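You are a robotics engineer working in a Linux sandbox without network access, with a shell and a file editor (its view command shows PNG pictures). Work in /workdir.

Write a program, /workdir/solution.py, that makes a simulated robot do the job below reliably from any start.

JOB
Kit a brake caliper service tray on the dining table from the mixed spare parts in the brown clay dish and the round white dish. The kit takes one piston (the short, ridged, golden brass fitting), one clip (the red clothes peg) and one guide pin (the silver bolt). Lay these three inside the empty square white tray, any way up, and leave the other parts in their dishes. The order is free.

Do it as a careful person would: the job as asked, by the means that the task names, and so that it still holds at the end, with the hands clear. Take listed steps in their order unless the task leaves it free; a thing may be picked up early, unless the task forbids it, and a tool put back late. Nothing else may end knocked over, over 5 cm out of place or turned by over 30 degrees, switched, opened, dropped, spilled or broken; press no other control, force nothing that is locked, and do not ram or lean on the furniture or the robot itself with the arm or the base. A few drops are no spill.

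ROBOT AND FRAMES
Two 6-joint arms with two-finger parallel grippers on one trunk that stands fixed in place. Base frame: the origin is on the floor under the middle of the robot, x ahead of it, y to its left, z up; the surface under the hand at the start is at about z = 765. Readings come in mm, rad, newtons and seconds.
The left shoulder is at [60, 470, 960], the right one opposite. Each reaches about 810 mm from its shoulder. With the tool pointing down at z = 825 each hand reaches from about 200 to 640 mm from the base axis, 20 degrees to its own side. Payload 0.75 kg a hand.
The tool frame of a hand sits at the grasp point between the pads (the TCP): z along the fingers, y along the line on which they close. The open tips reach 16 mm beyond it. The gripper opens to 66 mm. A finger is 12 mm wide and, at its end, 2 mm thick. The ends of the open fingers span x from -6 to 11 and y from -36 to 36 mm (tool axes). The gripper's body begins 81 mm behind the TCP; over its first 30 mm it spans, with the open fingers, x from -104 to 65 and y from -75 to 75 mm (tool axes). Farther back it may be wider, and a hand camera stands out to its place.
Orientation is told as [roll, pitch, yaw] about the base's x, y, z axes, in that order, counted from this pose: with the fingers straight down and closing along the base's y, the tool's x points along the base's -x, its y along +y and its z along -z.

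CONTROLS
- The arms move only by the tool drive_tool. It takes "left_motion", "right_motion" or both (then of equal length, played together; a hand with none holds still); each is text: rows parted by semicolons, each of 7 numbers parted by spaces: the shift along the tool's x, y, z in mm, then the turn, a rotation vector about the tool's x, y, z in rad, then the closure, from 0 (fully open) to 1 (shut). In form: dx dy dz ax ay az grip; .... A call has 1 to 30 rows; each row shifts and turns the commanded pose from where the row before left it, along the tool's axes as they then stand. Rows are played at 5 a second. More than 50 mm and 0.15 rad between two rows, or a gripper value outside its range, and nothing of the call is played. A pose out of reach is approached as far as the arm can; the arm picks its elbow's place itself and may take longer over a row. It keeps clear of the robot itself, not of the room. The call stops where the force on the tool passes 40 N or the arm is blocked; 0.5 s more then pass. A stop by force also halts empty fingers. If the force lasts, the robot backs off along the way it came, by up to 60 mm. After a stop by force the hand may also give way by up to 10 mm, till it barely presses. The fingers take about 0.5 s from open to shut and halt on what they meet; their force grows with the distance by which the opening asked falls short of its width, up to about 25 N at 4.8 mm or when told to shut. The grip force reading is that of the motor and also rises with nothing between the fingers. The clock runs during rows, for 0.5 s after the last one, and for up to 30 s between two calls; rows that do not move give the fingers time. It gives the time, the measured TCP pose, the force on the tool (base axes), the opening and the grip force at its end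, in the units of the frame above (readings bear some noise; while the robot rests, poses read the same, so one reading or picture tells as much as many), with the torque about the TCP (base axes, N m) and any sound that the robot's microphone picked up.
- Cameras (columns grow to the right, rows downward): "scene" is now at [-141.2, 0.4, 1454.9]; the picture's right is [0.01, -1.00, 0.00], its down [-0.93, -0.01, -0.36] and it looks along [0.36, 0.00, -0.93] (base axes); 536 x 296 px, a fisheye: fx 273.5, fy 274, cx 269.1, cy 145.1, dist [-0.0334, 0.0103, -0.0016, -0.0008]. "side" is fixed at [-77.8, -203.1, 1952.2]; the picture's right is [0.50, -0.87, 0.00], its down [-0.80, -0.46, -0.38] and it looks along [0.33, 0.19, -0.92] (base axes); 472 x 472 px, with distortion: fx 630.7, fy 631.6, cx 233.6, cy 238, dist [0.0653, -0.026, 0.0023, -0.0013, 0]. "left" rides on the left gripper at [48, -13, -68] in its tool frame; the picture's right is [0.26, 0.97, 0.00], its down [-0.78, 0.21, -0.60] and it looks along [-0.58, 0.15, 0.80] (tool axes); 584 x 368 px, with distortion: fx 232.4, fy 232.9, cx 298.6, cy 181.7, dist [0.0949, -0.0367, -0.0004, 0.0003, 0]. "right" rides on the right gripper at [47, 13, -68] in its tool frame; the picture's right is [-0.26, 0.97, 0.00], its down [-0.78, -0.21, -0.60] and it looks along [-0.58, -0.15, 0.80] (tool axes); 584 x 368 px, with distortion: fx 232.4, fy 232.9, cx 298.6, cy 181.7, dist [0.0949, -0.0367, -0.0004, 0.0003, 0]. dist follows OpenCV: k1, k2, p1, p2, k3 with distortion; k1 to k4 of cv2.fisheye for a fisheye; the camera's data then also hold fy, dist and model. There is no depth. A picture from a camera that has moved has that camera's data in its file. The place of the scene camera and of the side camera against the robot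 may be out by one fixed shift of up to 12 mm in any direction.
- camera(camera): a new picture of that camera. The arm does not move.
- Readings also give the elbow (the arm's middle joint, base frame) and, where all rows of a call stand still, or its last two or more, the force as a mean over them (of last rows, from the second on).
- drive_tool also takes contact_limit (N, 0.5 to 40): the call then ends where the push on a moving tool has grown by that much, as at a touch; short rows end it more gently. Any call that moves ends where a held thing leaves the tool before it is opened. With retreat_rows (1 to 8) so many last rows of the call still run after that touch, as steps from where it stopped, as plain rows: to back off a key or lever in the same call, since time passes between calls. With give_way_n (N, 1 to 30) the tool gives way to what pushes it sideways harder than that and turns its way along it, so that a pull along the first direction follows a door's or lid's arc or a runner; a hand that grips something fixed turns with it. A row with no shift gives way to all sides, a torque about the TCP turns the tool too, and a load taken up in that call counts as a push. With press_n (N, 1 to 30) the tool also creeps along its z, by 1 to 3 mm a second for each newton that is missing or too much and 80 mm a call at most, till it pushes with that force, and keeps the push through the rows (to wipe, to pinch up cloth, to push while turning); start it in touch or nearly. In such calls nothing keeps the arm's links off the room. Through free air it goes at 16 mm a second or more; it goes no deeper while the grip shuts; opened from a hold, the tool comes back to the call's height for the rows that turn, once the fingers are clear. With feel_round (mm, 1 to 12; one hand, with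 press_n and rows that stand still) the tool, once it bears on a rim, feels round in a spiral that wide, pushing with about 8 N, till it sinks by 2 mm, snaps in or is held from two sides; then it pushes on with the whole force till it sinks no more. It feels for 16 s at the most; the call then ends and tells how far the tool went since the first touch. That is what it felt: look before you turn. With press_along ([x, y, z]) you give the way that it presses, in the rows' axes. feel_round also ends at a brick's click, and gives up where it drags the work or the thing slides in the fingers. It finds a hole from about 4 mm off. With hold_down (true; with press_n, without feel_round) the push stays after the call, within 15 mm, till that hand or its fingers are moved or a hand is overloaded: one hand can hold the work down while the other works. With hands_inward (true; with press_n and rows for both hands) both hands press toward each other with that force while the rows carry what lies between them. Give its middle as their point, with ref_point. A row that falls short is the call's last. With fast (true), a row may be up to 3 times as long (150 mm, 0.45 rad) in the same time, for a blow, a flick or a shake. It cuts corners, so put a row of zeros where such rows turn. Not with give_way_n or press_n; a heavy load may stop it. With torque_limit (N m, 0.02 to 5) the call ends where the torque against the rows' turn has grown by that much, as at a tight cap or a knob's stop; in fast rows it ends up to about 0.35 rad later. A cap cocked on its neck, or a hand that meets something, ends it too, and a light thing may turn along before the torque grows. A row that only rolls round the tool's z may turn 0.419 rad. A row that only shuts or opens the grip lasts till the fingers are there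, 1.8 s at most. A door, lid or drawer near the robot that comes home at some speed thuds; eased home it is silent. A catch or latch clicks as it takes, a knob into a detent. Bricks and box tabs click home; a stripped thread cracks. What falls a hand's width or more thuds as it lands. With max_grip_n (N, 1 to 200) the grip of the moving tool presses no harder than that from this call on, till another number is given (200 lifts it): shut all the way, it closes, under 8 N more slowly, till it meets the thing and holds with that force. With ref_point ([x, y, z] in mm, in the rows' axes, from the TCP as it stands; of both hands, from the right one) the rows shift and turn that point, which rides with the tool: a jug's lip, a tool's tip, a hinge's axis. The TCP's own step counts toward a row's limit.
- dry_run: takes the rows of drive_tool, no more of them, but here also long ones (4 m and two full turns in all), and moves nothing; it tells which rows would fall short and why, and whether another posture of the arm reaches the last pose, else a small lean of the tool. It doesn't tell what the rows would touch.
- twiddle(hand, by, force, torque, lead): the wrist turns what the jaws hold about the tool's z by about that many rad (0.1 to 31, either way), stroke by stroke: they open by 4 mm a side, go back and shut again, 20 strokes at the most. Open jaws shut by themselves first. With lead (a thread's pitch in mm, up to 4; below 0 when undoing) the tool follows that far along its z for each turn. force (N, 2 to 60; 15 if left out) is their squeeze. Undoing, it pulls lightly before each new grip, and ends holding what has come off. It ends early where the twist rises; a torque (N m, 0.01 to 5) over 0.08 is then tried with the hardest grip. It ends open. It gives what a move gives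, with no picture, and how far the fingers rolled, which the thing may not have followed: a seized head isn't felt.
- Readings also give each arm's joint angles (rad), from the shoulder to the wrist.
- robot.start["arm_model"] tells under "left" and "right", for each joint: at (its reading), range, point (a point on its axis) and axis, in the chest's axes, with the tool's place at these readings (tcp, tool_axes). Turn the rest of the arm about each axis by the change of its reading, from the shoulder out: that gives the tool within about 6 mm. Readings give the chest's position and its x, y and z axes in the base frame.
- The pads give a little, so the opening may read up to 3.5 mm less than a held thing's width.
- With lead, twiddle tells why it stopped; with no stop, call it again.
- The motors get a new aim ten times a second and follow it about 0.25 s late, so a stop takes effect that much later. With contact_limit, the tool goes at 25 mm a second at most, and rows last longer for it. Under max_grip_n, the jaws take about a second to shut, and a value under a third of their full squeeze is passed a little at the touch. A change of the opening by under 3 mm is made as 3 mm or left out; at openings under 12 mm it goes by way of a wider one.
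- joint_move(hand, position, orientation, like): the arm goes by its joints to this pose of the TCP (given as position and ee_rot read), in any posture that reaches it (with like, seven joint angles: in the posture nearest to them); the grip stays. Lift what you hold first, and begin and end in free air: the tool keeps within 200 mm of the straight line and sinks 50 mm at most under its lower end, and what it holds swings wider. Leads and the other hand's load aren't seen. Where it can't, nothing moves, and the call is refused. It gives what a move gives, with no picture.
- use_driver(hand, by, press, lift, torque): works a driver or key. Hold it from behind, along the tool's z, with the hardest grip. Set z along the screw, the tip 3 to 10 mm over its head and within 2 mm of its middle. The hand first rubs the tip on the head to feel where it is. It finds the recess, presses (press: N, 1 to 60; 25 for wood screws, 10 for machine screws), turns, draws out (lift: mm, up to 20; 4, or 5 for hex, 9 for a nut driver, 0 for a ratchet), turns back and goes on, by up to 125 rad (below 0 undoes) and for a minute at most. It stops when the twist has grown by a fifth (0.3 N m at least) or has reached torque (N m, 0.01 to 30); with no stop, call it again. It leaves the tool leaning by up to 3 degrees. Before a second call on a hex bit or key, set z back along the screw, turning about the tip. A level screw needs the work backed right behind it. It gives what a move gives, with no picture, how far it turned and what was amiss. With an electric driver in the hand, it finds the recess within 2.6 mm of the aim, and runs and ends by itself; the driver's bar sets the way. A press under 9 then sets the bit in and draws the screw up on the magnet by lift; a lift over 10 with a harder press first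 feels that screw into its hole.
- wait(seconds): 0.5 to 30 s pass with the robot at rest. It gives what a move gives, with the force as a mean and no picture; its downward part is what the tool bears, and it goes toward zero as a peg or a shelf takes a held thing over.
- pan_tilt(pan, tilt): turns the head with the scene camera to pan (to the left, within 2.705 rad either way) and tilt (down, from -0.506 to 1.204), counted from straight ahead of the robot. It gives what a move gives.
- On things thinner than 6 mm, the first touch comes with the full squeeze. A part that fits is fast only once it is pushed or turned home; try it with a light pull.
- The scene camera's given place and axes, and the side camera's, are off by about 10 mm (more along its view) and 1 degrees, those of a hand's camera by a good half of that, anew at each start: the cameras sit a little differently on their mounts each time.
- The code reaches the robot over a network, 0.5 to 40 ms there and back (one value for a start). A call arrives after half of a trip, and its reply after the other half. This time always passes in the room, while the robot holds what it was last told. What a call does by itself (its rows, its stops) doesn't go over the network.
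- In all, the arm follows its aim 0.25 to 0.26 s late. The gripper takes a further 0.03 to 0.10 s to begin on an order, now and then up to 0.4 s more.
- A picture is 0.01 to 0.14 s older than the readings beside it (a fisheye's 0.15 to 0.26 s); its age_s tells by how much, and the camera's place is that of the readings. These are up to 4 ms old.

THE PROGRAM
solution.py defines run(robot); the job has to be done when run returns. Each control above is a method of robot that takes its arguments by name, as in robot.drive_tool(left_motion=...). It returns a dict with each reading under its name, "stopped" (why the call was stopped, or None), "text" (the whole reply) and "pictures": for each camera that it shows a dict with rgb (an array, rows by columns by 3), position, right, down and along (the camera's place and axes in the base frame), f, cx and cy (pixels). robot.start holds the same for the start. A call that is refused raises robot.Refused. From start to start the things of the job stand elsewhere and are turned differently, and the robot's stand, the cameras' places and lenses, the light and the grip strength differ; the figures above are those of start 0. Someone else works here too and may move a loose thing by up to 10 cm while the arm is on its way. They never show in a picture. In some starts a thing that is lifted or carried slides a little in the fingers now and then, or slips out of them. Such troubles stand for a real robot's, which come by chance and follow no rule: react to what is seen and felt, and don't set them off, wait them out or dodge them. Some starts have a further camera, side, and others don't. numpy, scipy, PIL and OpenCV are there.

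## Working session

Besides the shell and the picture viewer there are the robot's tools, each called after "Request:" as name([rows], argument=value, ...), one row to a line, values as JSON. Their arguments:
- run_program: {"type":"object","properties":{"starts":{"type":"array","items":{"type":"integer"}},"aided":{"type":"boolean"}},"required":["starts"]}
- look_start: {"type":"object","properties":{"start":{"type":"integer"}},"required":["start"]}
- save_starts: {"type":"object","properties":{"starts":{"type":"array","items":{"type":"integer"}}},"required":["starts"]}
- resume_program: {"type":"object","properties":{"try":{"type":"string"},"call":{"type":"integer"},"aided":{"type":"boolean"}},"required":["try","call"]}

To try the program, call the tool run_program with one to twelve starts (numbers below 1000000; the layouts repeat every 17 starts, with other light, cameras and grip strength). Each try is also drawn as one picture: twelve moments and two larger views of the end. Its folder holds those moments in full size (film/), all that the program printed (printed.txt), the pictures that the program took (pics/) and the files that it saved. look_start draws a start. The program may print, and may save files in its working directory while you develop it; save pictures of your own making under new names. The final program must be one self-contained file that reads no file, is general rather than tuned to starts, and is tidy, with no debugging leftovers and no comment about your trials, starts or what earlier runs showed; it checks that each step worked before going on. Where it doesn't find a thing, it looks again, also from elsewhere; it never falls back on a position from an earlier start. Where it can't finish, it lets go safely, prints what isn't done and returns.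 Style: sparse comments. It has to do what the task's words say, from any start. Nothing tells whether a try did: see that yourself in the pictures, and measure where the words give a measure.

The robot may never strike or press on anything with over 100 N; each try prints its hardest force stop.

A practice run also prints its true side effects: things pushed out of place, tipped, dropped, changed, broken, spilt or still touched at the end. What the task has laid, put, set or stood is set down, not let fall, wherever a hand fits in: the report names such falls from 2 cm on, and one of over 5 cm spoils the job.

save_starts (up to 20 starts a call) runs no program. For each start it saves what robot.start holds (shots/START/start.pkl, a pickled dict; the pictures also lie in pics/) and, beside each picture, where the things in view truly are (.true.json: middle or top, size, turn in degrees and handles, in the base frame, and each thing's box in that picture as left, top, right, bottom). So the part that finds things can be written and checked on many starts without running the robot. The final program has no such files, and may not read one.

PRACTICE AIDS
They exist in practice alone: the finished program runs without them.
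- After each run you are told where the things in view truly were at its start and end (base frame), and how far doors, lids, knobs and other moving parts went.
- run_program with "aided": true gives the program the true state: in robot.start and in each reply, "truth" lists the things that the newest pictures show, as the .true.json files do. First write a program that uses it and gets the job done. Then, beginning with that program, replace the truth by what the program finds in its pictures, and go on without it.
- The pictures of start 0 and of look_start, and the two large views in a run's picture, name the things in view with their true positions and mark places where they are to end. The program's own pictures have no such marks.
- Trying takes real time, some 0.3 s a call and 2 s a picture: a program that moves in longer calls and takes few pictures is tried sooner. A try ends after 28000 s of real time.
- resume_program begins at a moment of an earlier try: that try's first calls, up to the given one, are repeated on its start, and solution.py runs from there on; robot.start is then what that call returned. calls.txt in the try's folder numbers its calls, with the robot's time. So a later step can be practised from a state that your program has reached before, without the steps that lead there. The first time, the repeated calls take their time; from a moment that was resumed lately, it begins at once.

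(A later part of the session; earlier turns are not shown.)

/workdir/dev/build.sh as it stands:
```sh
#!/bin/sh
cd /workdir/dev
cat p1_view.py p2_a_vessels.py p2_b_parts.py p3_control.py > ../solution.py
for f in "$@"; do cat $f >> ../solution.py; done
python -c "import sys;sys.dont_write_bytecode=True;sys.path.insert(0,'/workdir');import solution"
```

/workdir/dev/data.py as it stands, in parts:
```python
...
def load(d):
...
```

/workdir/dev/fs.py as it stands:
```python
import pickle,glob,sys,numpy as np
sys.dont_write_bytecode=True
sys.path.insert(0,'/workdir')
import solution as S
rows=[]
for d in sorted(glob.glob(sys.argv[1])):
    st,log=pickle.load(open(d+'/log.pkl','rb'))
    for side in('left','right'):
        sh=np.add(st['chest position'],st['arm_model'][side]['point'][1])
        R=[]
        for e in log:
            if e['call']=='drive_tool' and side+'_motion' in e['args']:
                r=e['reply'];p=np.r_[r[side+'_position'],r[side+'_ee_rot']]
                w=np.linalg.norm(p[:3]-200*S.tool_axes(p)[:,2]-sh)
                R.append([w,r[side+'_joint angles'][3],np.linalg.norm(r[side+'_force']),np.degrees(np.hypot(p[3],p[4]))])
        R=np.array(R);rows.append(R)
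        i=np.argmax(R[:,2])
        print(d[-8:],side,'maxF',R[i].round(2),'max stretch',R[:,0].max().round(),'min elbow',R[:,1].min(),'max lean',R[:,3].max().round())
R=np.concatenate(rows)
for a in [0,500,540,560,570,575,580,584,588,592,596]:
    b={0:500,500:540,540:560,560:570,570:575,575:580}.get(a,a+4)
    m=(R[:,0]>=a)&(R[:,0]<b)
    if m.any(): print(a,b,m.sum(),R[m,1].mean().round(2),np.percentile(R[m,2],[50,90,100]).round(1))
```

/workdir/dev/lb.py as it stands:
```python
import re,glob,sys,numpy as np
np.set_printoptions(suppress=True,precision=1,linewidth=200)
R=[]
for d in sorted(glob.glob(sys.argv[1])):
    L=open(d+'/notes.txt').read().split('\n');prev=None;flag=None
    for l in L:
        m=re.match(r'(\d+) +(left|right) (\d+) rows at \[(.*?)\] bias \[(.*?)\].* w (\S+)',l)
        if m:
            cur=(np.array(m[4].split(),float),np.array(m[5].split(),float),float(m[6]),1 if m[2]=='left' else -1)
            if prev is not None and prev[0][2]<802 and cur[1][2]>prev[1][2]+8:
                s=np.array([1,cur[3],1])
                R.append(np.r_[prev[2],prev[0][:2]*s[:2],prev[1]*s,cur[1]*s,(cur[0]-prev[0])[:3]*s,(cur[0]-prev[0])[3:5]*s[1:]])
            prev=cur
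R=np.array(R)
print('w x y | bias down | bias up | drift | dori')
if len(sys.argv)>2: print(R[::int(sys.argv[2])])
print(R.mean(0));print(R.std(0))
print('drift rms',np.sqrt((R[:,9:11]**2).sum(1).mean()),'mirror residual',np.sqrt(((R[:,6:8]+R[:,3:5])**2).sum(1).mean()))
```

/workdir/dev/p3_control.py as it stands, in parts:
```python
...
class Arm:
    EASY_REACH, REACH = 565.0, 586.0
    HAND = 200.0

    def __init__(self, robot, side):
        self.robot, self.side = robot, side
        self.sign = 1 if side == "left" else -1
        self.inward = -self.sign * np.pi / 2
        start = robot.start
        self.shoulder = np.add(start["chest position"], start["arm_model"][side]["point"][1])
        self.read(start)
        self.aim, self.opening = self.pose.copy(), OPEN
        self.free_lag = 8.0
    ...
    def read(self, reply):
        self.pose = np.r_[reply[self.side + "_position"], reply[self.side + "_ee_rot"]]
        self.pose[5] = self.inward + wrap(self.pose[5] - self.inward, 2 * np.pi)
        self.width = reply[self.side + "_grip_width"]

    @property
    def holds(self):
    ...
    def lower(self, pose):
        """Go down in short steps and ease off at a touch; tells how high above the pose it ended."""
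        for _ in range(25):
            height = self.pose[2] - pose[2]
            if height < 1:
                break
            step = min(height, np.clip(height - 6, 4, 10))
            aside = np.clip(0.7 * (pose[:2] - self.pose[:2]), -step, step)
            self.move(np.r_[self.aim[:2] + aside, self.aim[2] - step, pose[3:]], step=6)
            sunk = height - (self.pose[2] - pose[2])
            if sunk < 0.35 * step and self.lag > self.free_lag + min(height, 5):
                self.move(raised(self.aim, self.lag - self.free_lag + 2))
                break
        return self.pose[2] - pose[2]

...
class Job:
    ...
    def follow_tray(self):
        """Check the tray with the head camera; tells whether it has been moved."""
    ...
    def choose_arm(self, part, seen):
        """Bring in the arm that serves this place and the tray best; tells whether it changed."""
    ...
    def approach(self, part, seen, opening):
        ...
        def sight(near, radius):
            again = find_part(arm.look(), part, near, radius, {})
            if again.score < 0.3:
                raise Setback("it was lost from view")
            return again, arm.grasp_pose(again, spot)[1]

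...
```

```bash
cd /workdir; cat > dev/n.sh <<'E'
#!/bin/sh
# n.sh run from to
awk -v a=$2 -v b=$3 '$1>=a && $1<=b' /workdir/runs/*$1/notes.txt | grep -v 'follow_tray() -> False\|resting_level\|choose_arm.*False\|clear_hand' | sed 's/  */ /g;s/ f77[01]//g;s/ rows at//' | cut -c1-170
E
chmod +x dev/n.sh; dev/n.sh 008_start110 46 64; echo; dev/n.sh 008_start116 50 84; cd dev; python lb.py '/workdir/runs/008_*'; python fs.py '/workdir/runs/008_*' | tail -9
```

```text
46 find_vessel( tray [362.5 172.5] 125) -> <362,172 0d s0.99> 
46 find_vessel( tray [362.5 172.5] 4) -> <362,172 0d s0.99> 
46 find_part( piston <371,205 -6d s0.82> 100) -> <415,217 87d s0.91> 
46 find_part( piston <376,215 0d s1.05> 100) -> <417,230 88d s0.89> 
46 inspect_tray( (130 240)) -> None <367,198 0d s0.00>{piston:<44,12 87d s0.91>}
47 left 9 [335.2 43.2 971.6 0.3 0.5 -90.2] bias [-0.3 -3.2 -1.1] F [-11.8, 19.0, -6.5] w 65.9
48 find_vessel( tray [375.8 214.8] 50) -> <386,197 6d s0.40> 
48 find_vessel( white dish [362.5 -25. ] 110) -> <382,0 0d s0.79> 
48 find_part( guide pin <362,-25 0d s0.00> 130) -> <415,-3 88d s0.79> 
48 search( guide pin) -> <415,-3 88d s0.79> 
49 left 4 [406.4 27. 892.4 4.2 -7.2 -91.8] bias [ 0.6 -0.2 -3.1] F [-6.7, 7.8, 1.8] w 65.9
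50 find_part( guide pin <415,-3 88d s0.79> 30) -> <411,-7 89d s0.65> 
51 left 5 [414.4 1.2 826.5 4.1 -7.5 -91.6] bias [-3.7 -3.1 -0.9] F [-3.5, 5.8, 3.4] w 41.9
52 find_part( guide pin <411,-7 89d s0.65> 22) -> <408,-18 86d s0.28> 
52 approach( guide pin <415,-3 88d s0.79> 32) !! it was lost from view
52 pick( guide pin <415,-3 88d s0.79> 0) !! it was lost from view
52 transfer( guide pin 0) !! it was lost from view
53 left 3 [409.2 3.7 839.6 2.7 -5.8 -91.3] bias [ 1.5 -5.6 26.5] F [-0.6, 2.5, -7.7] w 41.9
54 left 2 [410.5 2. 867.5 2.7 -5.8 -91.3] bias [ 0.2 -3.9 26. ] F [-1.2, 1.1, -8.8] w 41.9
55 find_vessel( tray [362.5 172.5] 125) -> <362,172 0d s0.97> 
55 find_vessel( tray [362.5 172.5] 4) -> <362,172 0d s0.97> 
56 left 9 [349.7 232.1 893.6 -0.9 0.9 -89.8] bias [0.4 1.2 6.9] F [11.9, -10.4, -0.6] w 65.9
58 left 5 [ 332.1 277.7 1002. -0.9 1.1 -89.8] bias [1.5 1.8 8.5] F [-0.8, -1.3, -8.4] w 65.9
59 find_vessel( tray [367.2 197.8] 70) -> <372,208 -6d s0.84> 
59 find_vessel( tray [367.2 197.8] 70) -> <375,215 0d s1.08> 
60 find_vessel( tray [362.5 172.5] 125) -> <362,172 0d s0.99> 
60 find_vessel( tray [362.5 172.5] 4) -> <362,172 0d s0.99> 
60 find_part( piston <372,208 -6d s0.84> 100) -> <416,218 87d s0.90> 
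60 find_part( piston <375,215 0d s1.08> 100) -> <417,230 88d s0.92> 
60 inspect_tray( (130 240)) -> None <370,202 0d s0.00>{piston:<42,15 88d s0.92>}
61 left 8 [355.6 68. 972.2 0.2 0.3 -90.1] bias [-0.7 -3. -1.7] F [-12.3, 17.8, -5.3] w 65.9
62 find_vessel( tray [374.8 215.2] 50) -> <325,200 12d s0.30> 
62 find_vessel( white dish [382.5 0. ] 110) -> <380,5 0d s0.72> 
62 find_part( clip <382,0 0d s0.00> 130) -> <351,7 88d s0.57> 
62 search( clip) -> <351,7 88d s0.57> 
63 left 4 [347.9 23.4 893. 2. 0.9 -91.8] bias [-1.2 -4. -0.6] F [-11.4, 19.2, -0.8] w 65.9
64 find_part( clip <351,7 88d s0.57> 30) -> <348,-2 88d s0.83> 

50 find_part( guide pin <389,-39 88d s0.90> 30) -> <399,-39 89d s0.87> 
51 left 6 [400.3 -31.1 823.9 4.2 -9.2 -91.1] bias [-2.5 -3.6 0.6] F [-15.0, 22.5, 0.8] w 41.9
52 find_part( guide pin <399,-39 89d s0.87> 22) -> <406,-40 89d s0.86> 
52 approach( guide pin <389,-39 88d s0.90> 32) -> (<406,-40 89d s0.86> [404.8 -40.4 790.9 4. -10. -91.1]) 
53 left 2 [405.6 -39.6 816.1 4.2 -9.3 -91.1] bias [-3.2 -4.3 0.4] F [-17.4, 25.6, 0.8] w 32.0
54 left 2 [405. -40.3 806.4 4. -9.1 -91.1] bias [-3.2 -4.2 0.1] F [-11.0, 17.6, 3.2] w 32.0
55 left 2 [406.3 -42.4 800.7 4.4 -9.6 -91.1] bias [-4.6 -2.1 -3.7] F [4.6, -4.5, 5.3] w 32.0
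56 left 1 [405.4 -41.5 795.5 4.4 -9.6 -91.1] bias [-4.7 -1.6 -2.5] F [5.2, -6.0, 4.3] w 32.0
57 left 1 [404.4 -39.9 790.4 4.3 -9.4 -91. ] bias [-4.1 -2.4 -1.4] F [5.5, -7.8, 4.0] w 32.0
57 lower(left [404.8 -40.4 790.9 4. -10. -91.1]) -> -0.5 
58 left 1 [404.3 -40. 790.1 4.3 -9.4 -91. ] bias [-4. -2.3 -1.1] F [2.5, -3.2, 5.3] w 13.3
59 left 2 [406.3 -43.5 803.9 4.2 -9.4 -91.1] bias [-2.7 -3.7 1.1] F [-17.3, 25.7, 0.6] w 13.3
59 pick( guide pin <389,-39 88d s0.90> 0) -> . 
60 find_vessel( tray [382.5 150. ] 125) -> <382,150 0d s0.94> 
60 find_vessel( tray [382.5 150. ] 4) -> <382,150 0d s0.94> 
61 left 2 [404.1 -41. 809.9 3.3 -8.2 -90.9] bias [-0.5 -6.2 16.6] F [-8.6, 12.3, -5.7] w 13.3
62 left 2 [403.3 -40.2 817.2 2.8 -7.6 -90.8] bias [ 0.3 -7. 24.9] F [-3.5, 5.3, -7.8] w 13.3
63 left 1 [402.7 -39.8 822. 2.6 -7.4 -90.8] bias [ 0.9 -7.4 28.3] F [-1.4, 2.6, -8.4] w 13.3
64 left 1 [403.8 -41.1 827.7 2.8 -7.6 -90.8] bias [-0.2 -6.1 26.1] F [5.9, -9.4, -6.4] w 13.3
65 left 15 [357.8 166. 841.1 -0.9 1.1 -89.9] bias [ 0.2 -0.2 9.4] F [11.8, -13.3, -4.4] w 13.1
65 carry( [358. 165.8 794.5 0. 0. -90. ] .) -> None 
66 find_vessel( tray [382.5 150. ] 125) -> <380,150 0d s0.78> 
66 find_vessel( tray [382.5 150. ] 4) -> <380,150 0d s0.78> 
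67 left 2 [358.7 165.7 838.3 -0.2 0.5 -89.9] bias [-0.6 -0. 2.2] F [5.9, -8.8, 0.8] w 13.1
68 left 2 [360.5 163.8 835.3 0.5 -0.3 -89.8] bias [-2.9 1.9 -4.8] F [1.6, -3.3, 5.1] w 13.1
69 left 1 [359.3 165.5 835.4 0.1 0.2 -89.9] bias [-1.7 0.2 2.5] F [0.7, -0.6, -2.1] w 13.1
69 lower(left [358. 165.8 794.5 0. 0. -90. ]) -> 40.9 
70 left 3 [359.3 139.6 827.4 0.2 0. -89.8] bias [-1.3 -3.8 -0.5] F [-10.8, 12.7, 1.1] w 13.1
70 carry( [358. 135.8 794.5 0. 0. -90. ] .) -> None 
71 find_vessel( tray [382.5 150. ] 125) -> <378,152 0d s0.69> 
71 find_vessel( tray [382.5 150. ] 4) -> <380,152 0d s0.67> 
72 left 2 [358.3 137.3 818.2 -0.1 0.4 -89.8] bias [-1.2 -4.2 -1.3] F [-9.1, 11.1, 3.8] w 13.1
73 left 2 [358.6 135. 809.7 0.1 0.2 -89.8] bias [-1.7 -2.9 -2.8] F [-4.1, 6.5, 4.0] w 13.1
74 left 2 [360. 133.4 802.2 0.4 -0.1 -89.8] bias [-3.5 -0.8 -4.5] F [-0.2, 0.1, 4.0] w 13.1
75 left 1 [359.6 133.7 799. 0.5 -0.3 -89.8] bias [-4.5 0.6 -5.3] F [2.9, -3.1, 5.9] w 13.1
76 left 1 [358.9 135.1 795.8 0.7 -0.3 -89.8] bias [-5. 0.7 -6.1] F [5.5, -3.8, 7.4] w 13.1
77 left 1 [358.7 135.5 795. 0.7 -0.4 -89.8] bias [-5.4 0.8 -6.7] F [5.1, -4.4, 7.9] w 13.1
77 lower(left [358. 135.8 794.5 0. 0. -90. ]) -> 0.5 
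78 left 1 [358.4 136.2 793.4 0.6 -0.2 -89.8] bias [-5.1 0.1 -5.1] F [2.9, -2.2, 4.5] w 25.1
79 left 2 [357. 136.6 798.1 -0.4 0.9 -89.8] bias [ 0.3 -4.8 6.2] F [-6.3, 9.1, -3.1] w 25.1
80 left 2 [355.8 137.7 815.4 -1.1 1.7 -89.9] bias [ 1.5 -5.9 14.9] F [-1.7, 2.8, -8.9] w 25.1
81 left 1 [356.4 137. 824.2 -1.2 1.7 -89.9] bias [ 0.9 -5.2 14.8] F [-2.3, 2.2, -8.4] w 25.1
81 lay( guide pin .) -> None 
81 transfer( guide pin 0) -> None 
82 left 4 [355.9 137. 866.3 -1.1 1.7 -89.9] bias [ 1.4 -5.2 15.5] F [-0.6, 1.1, -9.0] w 25.1
83 find_vessel( tray [382.5 150. ] 125) -> <380,150 0d s0.77> 
83 find_vessel( tray [382.5 150. ] 4) -> <380,150 0d s0.77> 
84 left 3 [347.8 195. 892.4 -0.8 1.1 -89.8] bias [-0.9 0.1 8.1] F [11.2, -11.4, -0.8] w 65.6
w x y | bias down | bias up | drift | dori
[ 19.4 384.3 156.1  -1.7   0.3  -2.    2.7  -3.8  11.   -1.6   1.7   9.1  -1.1   1.1]
[ 6.4 49.1 92.1  2.6  2.8  5.   1.8  1.8  6.1  1.1  1.2 10.7  0.3  0.4]
drift rms 2.8180962841369808 mirror residual 6.812503822628896
540 560 99 1.04 [ 9.9 25.4 28.8]
560 570 67 0.94 [ 9.3 27.9 29.8]
570 575 19 0.87 [ 9.3 32.3 35.7]
575 580 21 0.8 [10.4 29.7 32.4]
580 584 26 0.76 [ 9.5 31.6 35. ]
584 588 18 0.71 [23.7 33.7 35.9]
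588 592 11 0.66 [10.9 16.1 17.5]
592 596 5 0.6 [ 9.1 11.8 12.8]
596 600 3 0.53 [9.1 9.7 9.9]
```

```bash
cd /workdir/dev; cat at.py; cat > ds.py <<'E'
import re,glob,sys,numpy as np
for d in sorted(glob.glob(sys.argv[1])):
    L=open(d+'/notes.txt').read().split('\n');seq=[];out=[]
    for l in L:
        m=re.match(r'(\d+) +(left|right) (\d+) rows at \[(.*?)\] bias \[(.*?)\] F \[(.*?)\] w (\S+)',l)
        if m: seq.append((float(m[4].split()[2]),-float(m[5].split()[2]),float(m[6].split(',')[2])))
        if re.match(r'\d+ (carry|approach)',l): seq=seq[-1:]
        m=re.match(r'\d+ lower\((\w+) \[(.*?)\]\) -> (\S+)',l)
        if m:
            z=float(m[2].split()[2]);s=np.array(seq);s[:,0]-=z
            f=s[s[:,0]>4];
            out.append(f"{m[1][0]} {f[:,1].max():4.1f}/{f[:,2].max():3.0f} >{s[:,1].max():4.1f}/{s[:,2].max():3.0f} h{float(m[3]):2.0f}")
    print(d[-3:],' | '.join(out))
E
python ds.py '/workdir/runs/00[678]_*'
```

```text
# usage: at.py part run:call:x,y ...   (call = number in notes.txt)
exec(open('/workdir/dev/data.py').read())
part=[p for p in PARTS if sys.argv[1] in p.name][0]
ims=[];lab=[];C={}
for a in sys.argv[2:]:
    r,i,xy=a.split(':');d=sorted(glob.glob('/workdir/runs/*_start'+r))[-1];xy=np.array(eval(xy),float)
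    if d not in C: C[d]=load(d)
    v=[v for v in C[d] if v.i<int(i) and v.cam in('left','right')][-1]
    I,ok=v.plan(Grid(xy,130,1),FLOOR+.6*part.height)
    ims.append(np.hstack([cv2.resize(bgr(v.rgb),(414,261)),bgr(I,ok)[::-1,::-1],bgr(np.dstack([part.looks(I)*255]*3),ok)[::-1,::-1]]));lab.append(a)
mont(ims,min(2,len(ims)),936,'m.png',lab)
100 l  8.0/  6 > 8.0/  6 h 0 | l 12.1/  6 >12.1/  6 h-2 | r  7.1/  6 > 7.1/  6 h-0 | r  6.7/  5 > 6.7/  6 h 0 | r  5.3/  5 > 5.3/  5 h 0 | r  5.8/  5 > 5.8/  6 h 0
101 l  6.4/  6 > 6.4/  6 h 1 | l  7.2/  5 > 7.5/  5 h 0 | r  7.8/  6 > 7.8/  6 h-0 | r  8.4/  5 > 8.4/  5 h-0
102 l 10.3/  8 >10.3/  8 h-1 | l  8.6/  5 > 8.6/  6 h-1 | r  6.7/  6 > 6.7/  8 h 0 | r  7.1/  5 > 7.1/  5 h 0 | r  5.0/  5 > 5.0/  5 h 1 | r  5.7/  6 > 6.2/  6 h 1
101 l  6.6/  6 > 6.6/  6 h-0 | l  7.8/  5 > 7.8/  5 h 0 | r  7.8/  6 > 8.0/  6 h-1 | r  9.0/  6 > 9.0/  6 h-0 | r  8.4/  5 > 8.4/  6 h-1 | r  9.0/  6 > 9.0/  6 h 1
103 l  7.6/  6 > 7.6/  6 h 1 | l  7.2/  6 > 9.0/  7 h 0 | r  6.2/  6 > 6.6/  6 h 0 | r  5.2/  5 > 5.2/  7 h 2 | r  6.3/  6 > 6.3/  6 h 1 | r  7.3/  5 > 7.3/  6 h 0
104 l  6.6/  6 > 6.6/  7 h 1 | l  8.3/  5 > 8.3/  5 h 1 | l  8.0/  6 > 8.0/  6 h-0 | l  8.8/  6 >12.1/ 10 h 3 | l  7.8/  5 > 7.8/  5 h-0 | l  9.5/  6 >10.5/  7 h 1
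105 l  9.0/  8 > 9.0/  8 h-0 | l  8.2/  6 > 8.2/  6 h-1 | r  8.7/  6 > 8.7/  8 h-0 | r  7.8/  6 > 8.2/  8 h 0 | r  9.4/  8 >10.2/  8 h 0 | r  6.6/  6 > 7.1/  7 h 1
106 l  7.3/  7 > 7.8/  8 h-1 | l  8.5/  6 > 8.5/  6 h-0 | l  7.3/  5 > 7.3/  5 h 0 | l  8.4/  6 > 8.4/  6 h-1 | l  6.8/  5 > 6.8/  5 h 0 | l  6.6/  6 > 6.6/  6 h-0
107 l  5.5/  6 > 6.8/  9 h-1 | l  5.2/  6 > 5.3/  6 h-0 | l -1.1/  3 >-1.1/  4 h 0 | l  5.3/  6 > 5.3/  6 h 0 | l  2.9/  5 > 2.9/  6 h 1 | l  5.2/  7 > 5.2/  7 h 1
108 l  7.8/  7 > 8.2/  7 h 0 | l  9.6/  4 > 9.6/  5 h 0 | r  7.2/  6 > 8.3/  6 h-1 | r  7.6/  6 > 7.6/  6 h 0 | r  7.2/  5 > 7.2/  5 h 0 | r  7.7/  6 > 7.7/  6 h-2
109 l 10.6/  7 >10.6/  7 h-0 | l 10.2/  5 >10.2/  5 h 0 | r  6.9/  7 > 7.6/  7 h-0 | r  6.1/  5 > 6.1/  5 h-0 | r  5.9/  6 > 5.9/  7 h-1 | r  4.9/  6 > 4.9/  6 h-0
110 l  6.3/  6 > 6.3/  6 h-0 | l  5.3/  6 > 5.6/  6 h-0 | l  4.7/  6 > 5.1/  6 h-2 | l  6.4/  7 > 6.4/  7 h-0 | l  4.9/  5 > 4.9/  5 h 0 | l  6.0/  6 > 6.0/  7 h 0
111 l  8.4/  5 > 8.4/  5 h-0 | l  8.4/  6 > 8.4/  6 h 0 | r  7.3/  6 > 7.3/  6 h-0 | r  7.2/  6 > 7.2/  6 h 0 | r  7.9/  8 > 7.9/  8 h-0 | r  6.6/  5 > 6.6/  5 h 0
112 l  8.0/  6 > 8.0/  6 h 0 | l  7.2/  5 > 7.2/  5 h-1 | r  7.8/  5 > 7.8/  6 h 0 | r  8.3/  5 > 8.3/  6 h 0 | r  8.6/  6 > 8.6/  7 h 0 | r  8.5/  6 > 8.6/  6 h 0
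113 l 11.5/  6 >12.4/  8 h 1 | l  9.3/  6 > 9.3/  6 h-2 | r  5.6/  7 > 5.6/  8 h 0 | r  4.5/  6 > 4.5/  6 h 1 | r  5.0/  7 > 5.5/  7 h-0 | r  3.7/  5 > 3.8/  6 h-0
114 l  9.0/  6 > 9.0/  7 h 0 | l  9.7/  6 > 9.9/  6 h 0 | r  7.3/  6 > 7.3/  6 h 0 | r  6.0/  5 > 6.8/  6 h-0 | r  7.4/  6 > 7.4/  6 h 0 | r  6.4/  5 > 6.4/  5 h 0
115 l  9.3/  6 > 9.4/  6 h-1 | l  9.2/  5 > 9.2/  5 h-3 | r  7.8/  6 > 7.8/  6 h-0 | r  5.4/  5 > 5.7/  7 h 0 | r  6.5/  7 > 6.5/  7 h-0 | r  4.9/  4 > 4.9/  5 h 0
116 l  6.3/  7 > 6.3/  7 h-0 | l  5.8/  6 > 5.9/  6 h 1 | l  3.7/  5 > 3.7/  5 h-0 | l  4.8/  5 > 4.8/  5 h41 | l  5.3/  6 > 6.7/  8 h 0 | l  3.8/  5 > 3.8/  5 h 0 | l  6.6/  8 > 7.0/  8 h 1
117 l  9.2/  6 > 9.8/  6 h-0 | l 11.3/  6 >11.3/  6 h44 | l 10.1/  6 >10.5/  6 h 1 | r  6.0/  6 > 6.0/  6 h 0 | r  4.1/  5 > 4.5/  5 h 0 | r  6.5/  6 > 6.5/  6 h-1 | r  4.3/  5 > 4.4/  6 h 1
```

```bash
cd /workdir/dev; python at.py pin 110:50:411,-7 110:52:411,-7; grep 'find_part( guide pin.* 22)' ../runs/00[78]*/notes.txt | sed 's/.*start//;s/\/notes.txt//;s/find_part( guide pin//;s/ f77[01]//g'
```

```text
101:58  <502,-151 87d s0.85> 22) -> <503,-152 90d s0.79> 
103:60  <568,-151 88d s0.84> 22) -> <566,-153 88d s0.82> 
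104:50  <403,-102 90d s0.62> 22) -> <404,-107 89d s0.58> 
105:58  <449,-145 88d s0.79> 22) -> <451,-149 87d s0.82> 
106:51  <407,-51 -87d s0.76> 22) -> <406,-52 -87d s0.60> 
107:52  <394,-15 89d s0.70> 22) -> <399,-16 90d s0.72> 
108:58  <407,-133 90d s0.83> 22) -> <407,-130 89d s0.73> 
109:59  <403,-275 89d s0.78> 22) -> <404,-276 89d s0.81> 
110:52  <411,-7 89d s0.65> 22) -> <408,-18 86d s0.28> 
110:105  <410,-6 88d s0.59> 22) -> <409,-12 87d s0.64> 
111:60  <403,-187 -88d s0.95> 22) -> <403,-185 89d s0.83> 
112:63  <520,-150 88d s0.80> 22) -> <519,-153 87d s0.75> 
113:63  <408,-317 -86d s0.82> 22) -> <406,-312 -86d s0.81> 
114:62  <408,-194 87d s0.93> 22) -> <406,-195 86d s0.86> 
115:61  <402,-244 89d s0.72> 22) -> <403,-249 89d s0.72> 
116:52  <399,-39 89d s0.87> 22) -> <406,-40 89d s0.86> 
117:64  <404,-222 85d s0.78> 22) -> <404,-224 84d s0.75> 
```

View /workdir/dev/m.png

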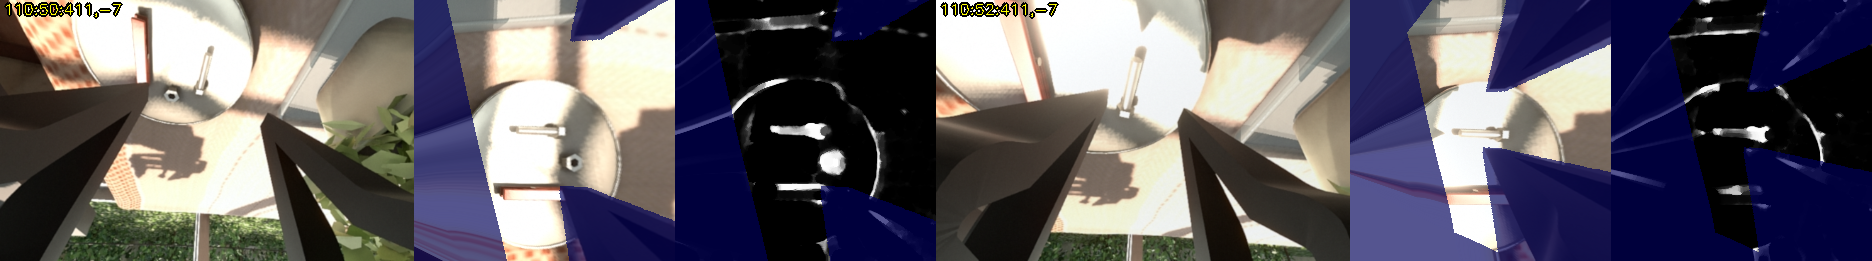

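View /workdir/runs/008_start115/film.png

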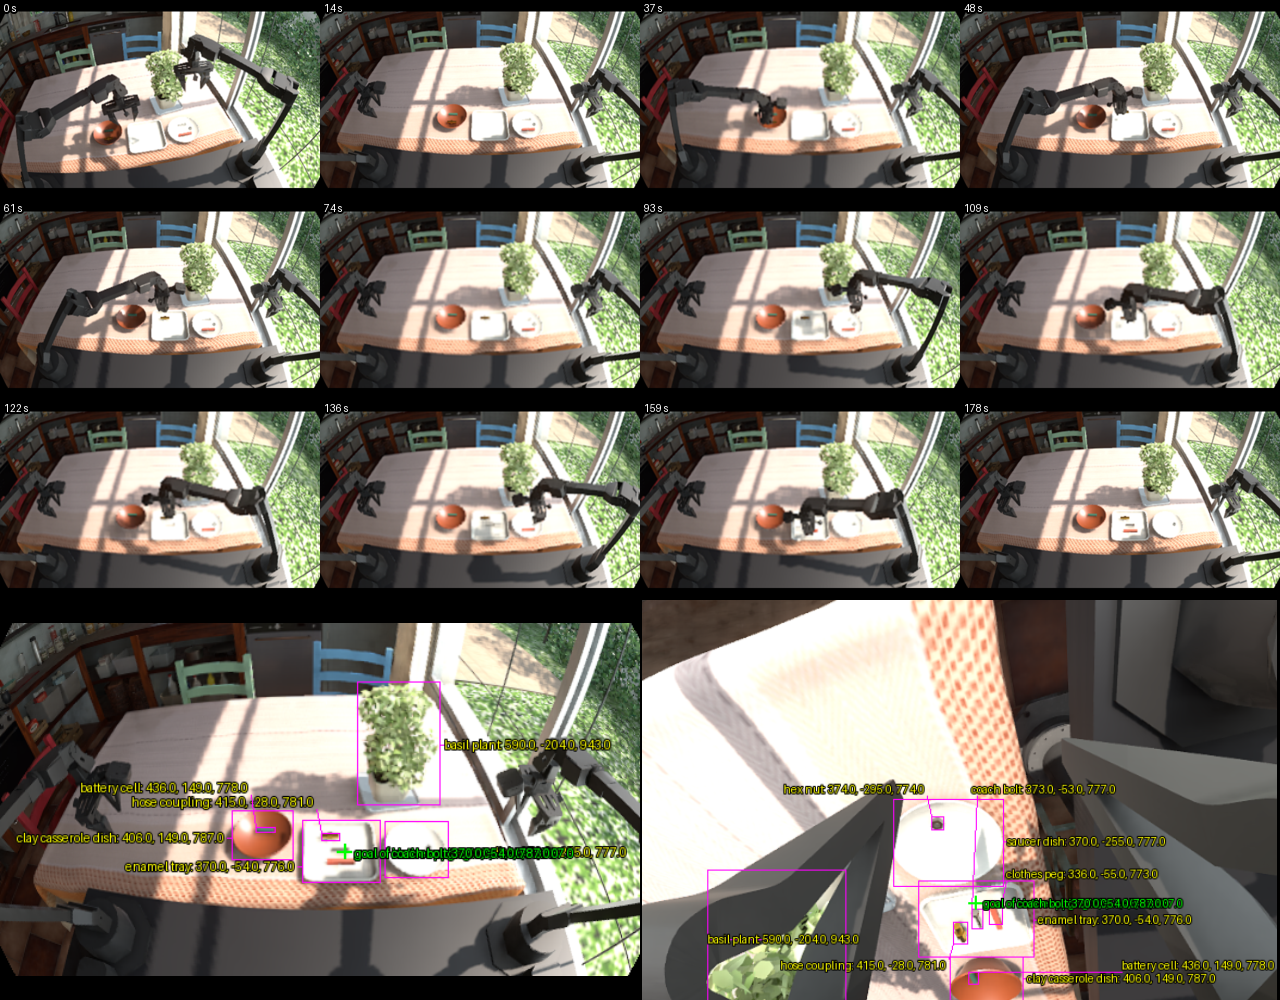

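```bash
cd /workdir; grep 'rows at' runs/008_start115/notes.txt | awk '$3>=4' | sed 's/  */ /g' | cut -c1-150; python - <<'E'
import json,glob
for f in glob.glob('/workdir/shots/13/pics/*.true.json'):
    for t in json.load(open(f))['things']:
        if 'plant' in t['name']: print(t)
E
```

```text
1 left 18 rows at [281. 457.6 997.3 0.2 -1. -89.9] bias [-1. 2.4 2.7] F [12.4, -1.5, 3.4] w 66.0
2 right 16 rows at [ 281.6 -458.3 999.1 0.4 -0.5 89.8] bias [-1.6 -1.7 0.9] F [12.4, 2.2, 4.9] w 66.0
7 left 15 rows at [ 347.1 48. 1011.9 0.2 -2.2 -90.1] bias [ 1.8 -2.9 -4.4] F [-13.5, 20.4, -9.7] w 66.0
9 left 5 rows at [366.1 2.8 902.6 0.3 -3.5 -90.3] bias [-0.7 -3.2 -4.9] F [-14.2, 21.8, -1.9] w 66.0
12 left 8 rows at [401. 219.1 963.9 -0.6 -0.3 -90.1] bias [-1.1 3.4 6.6] F [13.3, -11.5, 0.8] w 66.0
16 left 6 rows at [378.3 164.1 831.5 6.2 -6.4 -99.6] bias [ 1.2 -2.3 -4.2] F [-10.1, 10.7, 3.2] w 50.0
27 left 4 rows at [378.7 152. 840.2 4.7 -5.2 -97.8] bias [ 4.7 -3.2 12.1] F [-3.1, 2.2, -8.9] w 20.8
29 left 13 rows at [418. -23.6 839.5 6.3 -9.9 -99.1] bias [ 0.4 -1.3 -3.5] F [-17.1, 24.3, -0.9] w 20.8
44 left 4 rows at [358.9 4.5 885.1 -0.4 -1.1 -90.4] bias [-1. 1.4 14.1] F [16.3, -24.5, -0.9] w 66.0
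46 left 5 rows at [342.3 50.7 995.8 -0.3 -1.4 -90.2] bias [-0.9 5.2 11.7] F [13.8, -21.7, 4.7] w 66.0
49 left 16 rows at [282.3 458.6 998.2 -0.2 -1.2 -90.1] bias [-2.3 1.4 1.8] F [11.6, -1.6, 4.2] w 66.0
51 right 12 rows at [ 339.8 -119.7 1010.7 -0.1 0. 89.8] bias [-0.9 1.9 -0.2] F [-11.5, -14.5, -6.6] w 66.0
53 right 5 rows at [353.7 -75.5 901.3 0.1 0.4 89.8] bias [ 1.7 3.9 -0.8] F [-10.4, -15.4, -0.7] w 66.0
56 right 9 rows at [ 356.7 -312.8 967.7 0.3 0.1 90. ] bias [-1.8 -2.2 2.8] F [12.3, 7.1, 0.1] w 66.0
58 right 4 rows at [ 393.4 -249.7 895.5 -1.6 -0.1 88.3] bias [ 5.4 2.8 -3.1] F [-10.7, -8.2, 0.4] w 66.0
60 right 5 rows at [ 407.8 -242.1 833.2 -2.3 -0.6 88.7] bias [-0.7 -2.2 -7.8] F [1.5, 2.5, 5.3] w 42.0
73 right 13 rows at [370.2 -49.1 833.6 -0.4 0.3 90.1] bias [-1.7 4.8 -1.9] F [-13.0, -17.8, -0.3] w 12.8
85 right 4 rows at [366.3 -45.3 866.9 1. 1.9 90. ] bias [ 1.6 5.6 20.5] F [-1.0, -3.6, -9.2] w 24.8
89 right 5 rows at [ 332.9 -119.3 994.9 0.7 1.5 89.9] bias [ 2. -0.5 15.6] F [0.3, 2.0, -6.8] w 66.0
92 right 6 rows at [ 339.8 -291.7 966.7 0.4 0.6 90. ] bias [ 0.1 -0.8 3.8] F [11.5, 8.4, 1.7] w 66.0
94 right 4 rows at [ 333.1 -245.8 900.3 -2.7 -0.5 89.8] bias [-1.4 -0.4 -7.9] F [2.6, 2.0, 7.0] w 66.0
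96 right 6 rows at [ 337.5 -242.5 827.1 -2.8 -0.3 89.3] bias [-4.1 -1.4 -6.5] F [3.7, 2.2, 6.6] w 39.8
107 right 13 rows at [333.8 -45.5 829.7 -0.5 0.2 90. ] bias [-1.6 3.5 -0.2] F [-10.8, -16.9, 0.4] w 10.4
123 right 5 rows at [ 337. -115.4 997. 0.5 1.6 89.8] bias [ 0.6 -2.1 13.5] F [5.0, 6.0, -3.9] w 66.0
126 right 14 rows at [ 280.8 -457. 997.2 0.2 -0.2 90. ] bias [-0.8 -3. 2.8] F [11.6, 1.2, 3.5] w 66.0
{'name': 'basil plant', 'centre': [592.0, -206.0, 943.0], 'size': [207.0, 204.0, 346.0], 'yaw': -82.0, 'tilt': 0, 'foot_top_z': [770.0, 1116.0], 'box': [-10, 326, 129, 478]}
{'name': 'plant saucer', 'centre': [595.0, -208.0, 774.0], 'size': [170.0, 170.0, 16.0], 'yaw': -82.0, 'tilt': 0, 'foot_top_z': [766.0, 782.0], 'box': [39, 353, 144, 457]}
{'name': 'basil plant', 'centre': [592.0, -206.0, 943.0], 'size': [207.0, 204.0, 346.0], 'yaw': -82.0, 'tilt': 0, 'foot_top_z': [770.0, 1116.0], 'box': [354, 18, 432, 121]}
{'name': 'plant saucer', 'centre': [595.0, -208.0, 774.0], 'size': [170.0, 170.0, 16.0], 'yaw': -82.0, 'tilt': 0, 'foot_top_z': [766.0, 782.0], 'box': [350, 88, 398, 129]}
{'name': 'basil plant', 'centre': [592.0, -206.0, 943.0], 'size': [207.0, 204.0, 346.0], 'yaw': -82.0, 'tilt': 0, 'foot_top_z': [770.0, 1116.0], 'box': [319, 157, 553, 377]}
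{'name': 'plant saucer', 'centre': [595.0, -208.0, 774.0], 'size': [170.0, 170.0, 16.0], 'yaw': -82.0, 'tilt': 0, 'foot_top_z': [766.0, 782.0], 'box': [326, 122, 441, 215]}
{'name': 'basil plant', 'centre': [592.0, -206.0, 943.0], 'size': [207.0, 204.0, 346.0], 'yaw': -82.0, 'tilt': 0, 'foot_top_z': [770.0, 1116.0], 'box': [-8, 155, 83, 372]}
{'name': 'plant saucer', 'centre': [595.0, -208.0, 774.0], 'size': [170.0, 170.0, 16.0], 'yaw': -82.0, 'tilt': 0, 'foot_top_z': [766.0, 782.0], 'box': [-8, 121, 135, 167]}
```

```bash
cd /workdir/dev; cat > ed.py <<'E'
class F:
    def __init__(s,p): s.p='/workdir/dev/'+p;s.s=open(s.p).read()
    def rep(s,a,b):
        assert s.s.count(a)==1,(s.s.count(a),a)
        s.s=s.s.replace(a,b);open(s.p,'w').write(s.s)
    def between(s,a,b,new):
        i=s.s.index(a);j=s.s.index(b,i+1);s.s=s.s[:i]+new+s.s[j:];open(s.p,'w').write(s.s)
E
python - <<'E'
from ed import F
c=F('p3_control.py')
c.rep('''        self.width = reply[self.side + "_grip_width"]
''','''        self.width = reply[self.side + "_grip_width"]
        self.push = reply[self.side + "_force"][2]
''')
c.rep('''            if sunk < 0.35 * step and self.lag > self.free_lag + min(height, 5):
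''','''            stalled = sunk < 0.35 * step and self.lag > self.free_lag + min(height, 5)
            if stalled and (height < 8 or self.push > self.FRICTION):
''')
c.rep("    HAND = 200.0\n","    HAND = 200.0\n    FRICTION = 8.0\n")
c.rep("again.score < 0.3:","again.score < 0.22:")
E
./build.sh debug_tail.py
```

```text
(no output)
```

Request:
run_program(starts=[115], aided=true)

```text
start 115: the program ran to its end; ended at 175 s after 129 calls; force stops 0; side effects: none; picture: runs/009_start115/film.png
truly, at the start (base frame, mm): hose coupling middle [385.0, 146.0, 782.0], turned -90.0 degrees; enamel tray middle [370.0, -54.0, 776.0], turned -90.0 degrees; clothes peg middle [340.0, -254.0, 773.0], turned -90.0 degrees; coach bolt middle [405.0, -254.0, 777.0], turned -90.0 degrees; clay casserole dish middle [410.0, 146.0, 787.0], turned -90.0 degrees; battery cell middle [440.0, 146.0, 778.0], turned -90.0 degrees; clothes peg jaw middle [340.0, -259.0, 781.0], turned to -0.0 degrees (shut 0.0, open 11.0); saucer dish middle [370.0, -254.0, 777.0], turned -90.0 degrees; basil plant middle [592.0, -206.0, 943.0], turned -82.0 degrees; hex nut middle [373.0, -294.0, 774.0], turned -90.0 degrees; plant saucer middle [595.0, -208.0, 774.0], turned -82.0 degrees
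truly, at the end (base frame, mm): hose coupling middle [416.0, -30.0, 781.0], turned -90.0 degrees; enamel tray middle [370.0, -54.0, 776.0], turned -90.0 degrees; clothes peg middle [337.0, -57.0, 773.0], turned -89.0 degrees; coach bolt middle [372.0, -53.0, 777.0], turned -90.0 degrees; hex nut middle [374.0, -295.0, 774.0], turned -89.0 degrees; saucer dish middle [371.0, -255.0, 777.0], turned -89.0 degrees; clay casserole dish middle [406.0, 149.0, 787.0], turned -90.0 degrees; battery cell middle [436.0, 149.0, 778.0], turned -90.0 degrees; basil plant middle [592.0, -206.0, 943.0], turned -82.0 degrees
truly, parts that move: clothes peg jaw turns from 0 (shut) to 11 (open) degrees: -0 at the start, -0 to -0 on the way, -0 at the end
The piston, the clip and the guide pin lie in the tray.
```

```bash
cd /workdir/dev; cat > pk.py <<'E'
import re,glob,sys,json,numpy as np
N={'piston':'hose coupling','guide pin':'coach bolt','clip':'clothes peg'}
for d in sorted(glob.glob('/workdir/runs/'+sys.argv[1])):
    n=int(d.split('start')[-1]);T={}
    for k in (n%17,n%17+17):
        for f in glob.glob(f'/workdir/shots/{k}/pics/*.true.json'):
            for t in json.load(open(f))['things']: T[t['name']]=t
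    o=[]
    for l in open(d+'/notes.txt'):
        m=re.match(r'\d+ approach\( (.*?) <.*-> \(<(-?\d+),(-?\d+) (-?\d+)d s(\S+)',l)
        if m:
            c=T[N[m[1]]]['centre'];o.append(f"{m[1][-4:]} {int(m[2])-c[0]:3.0f},{int(m[3])-c[1]:3.0f} {int(m[4])%180-90:3d}d {m[5]}")
    print(n,n%17,' | '.join(o))
E
python pk.py '00[78]*'
```

```text
101 16 ston   1, -9   1d 0.85 |  pin   0, -2   0d 0.79 | clip  -2, -1  -4d 0.82
103 1 ston   1, -5  -4d 0.84 |  pin  -1, -3  -2d 0.82 | clip   0,  0   0d 0.87
104 2 ston   0, -1  -2d 0.87 |  pin  -1,  7  -1d 0.58 | clip   0,  9   1d 0.82
105 3 ston   0, -3   0d 0.86 |  pin  -3,  1  -3d 0.82 | clip  -4,  1  -4d 0.84
106 4 ston   0, -2   3d 0.80 |  pin   1,  1   3d 0.60 | clip   2, 10   3d 0.63
107 5 ston  -2, -2   4d 0.84 |  pin  -6,  4   0d 0.72 | clip  -6,  5   3d 0.85
108 6 ston   2, -6  -9d 0.78 |  pin   2,-13  -1d 0.73 | clip   3,-13   1d 0.85
109 7 ston  -1,  7   1d 0.90 |  pin  -1, -3  -1d 0.81 | clip  -1, -1  -2d 0.88
110 8 ston  -2,  0  -4d 0.84 | clip   5,  5  -2d 0.79 |  pin   4, -1  -3d 0.64
111 9 ston   1, -2  -4d 0.75 |  pin  -2,  3  -1d 0.83 | clip   0,  1   1d 0.88
112 10 ston   1, -5   0d 0.83 |  pin  -2, -3  -3d 0.75 | clip  -1,  1  -1d 0.92
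113 11 ston  -1,  2   6d 0.80 |  pin   1, -4   4d 0.81 | clip   1, -2   4d 0.93
114 12 ston  -3,  3   4d 0.87 |  pin   1,  1  -4d 0.86 | clip  -1,  2  -4d 0.81
115 13 ston  -1,  4  -8d 0.84 |  pin  -2,  5  -1d 0.72 | clip  -3,  8  -2d 0.89
116 14 ston  -3,  3   1d 0.90 |  pin   1, 14  -1d 0.86 | clip   1, 17   0d 0.91
117 15 ston   0, -1   2d 0.92 |  pin  -1, -1  -6d 0.75 | clip  -1,  2  -2d 0.89
```

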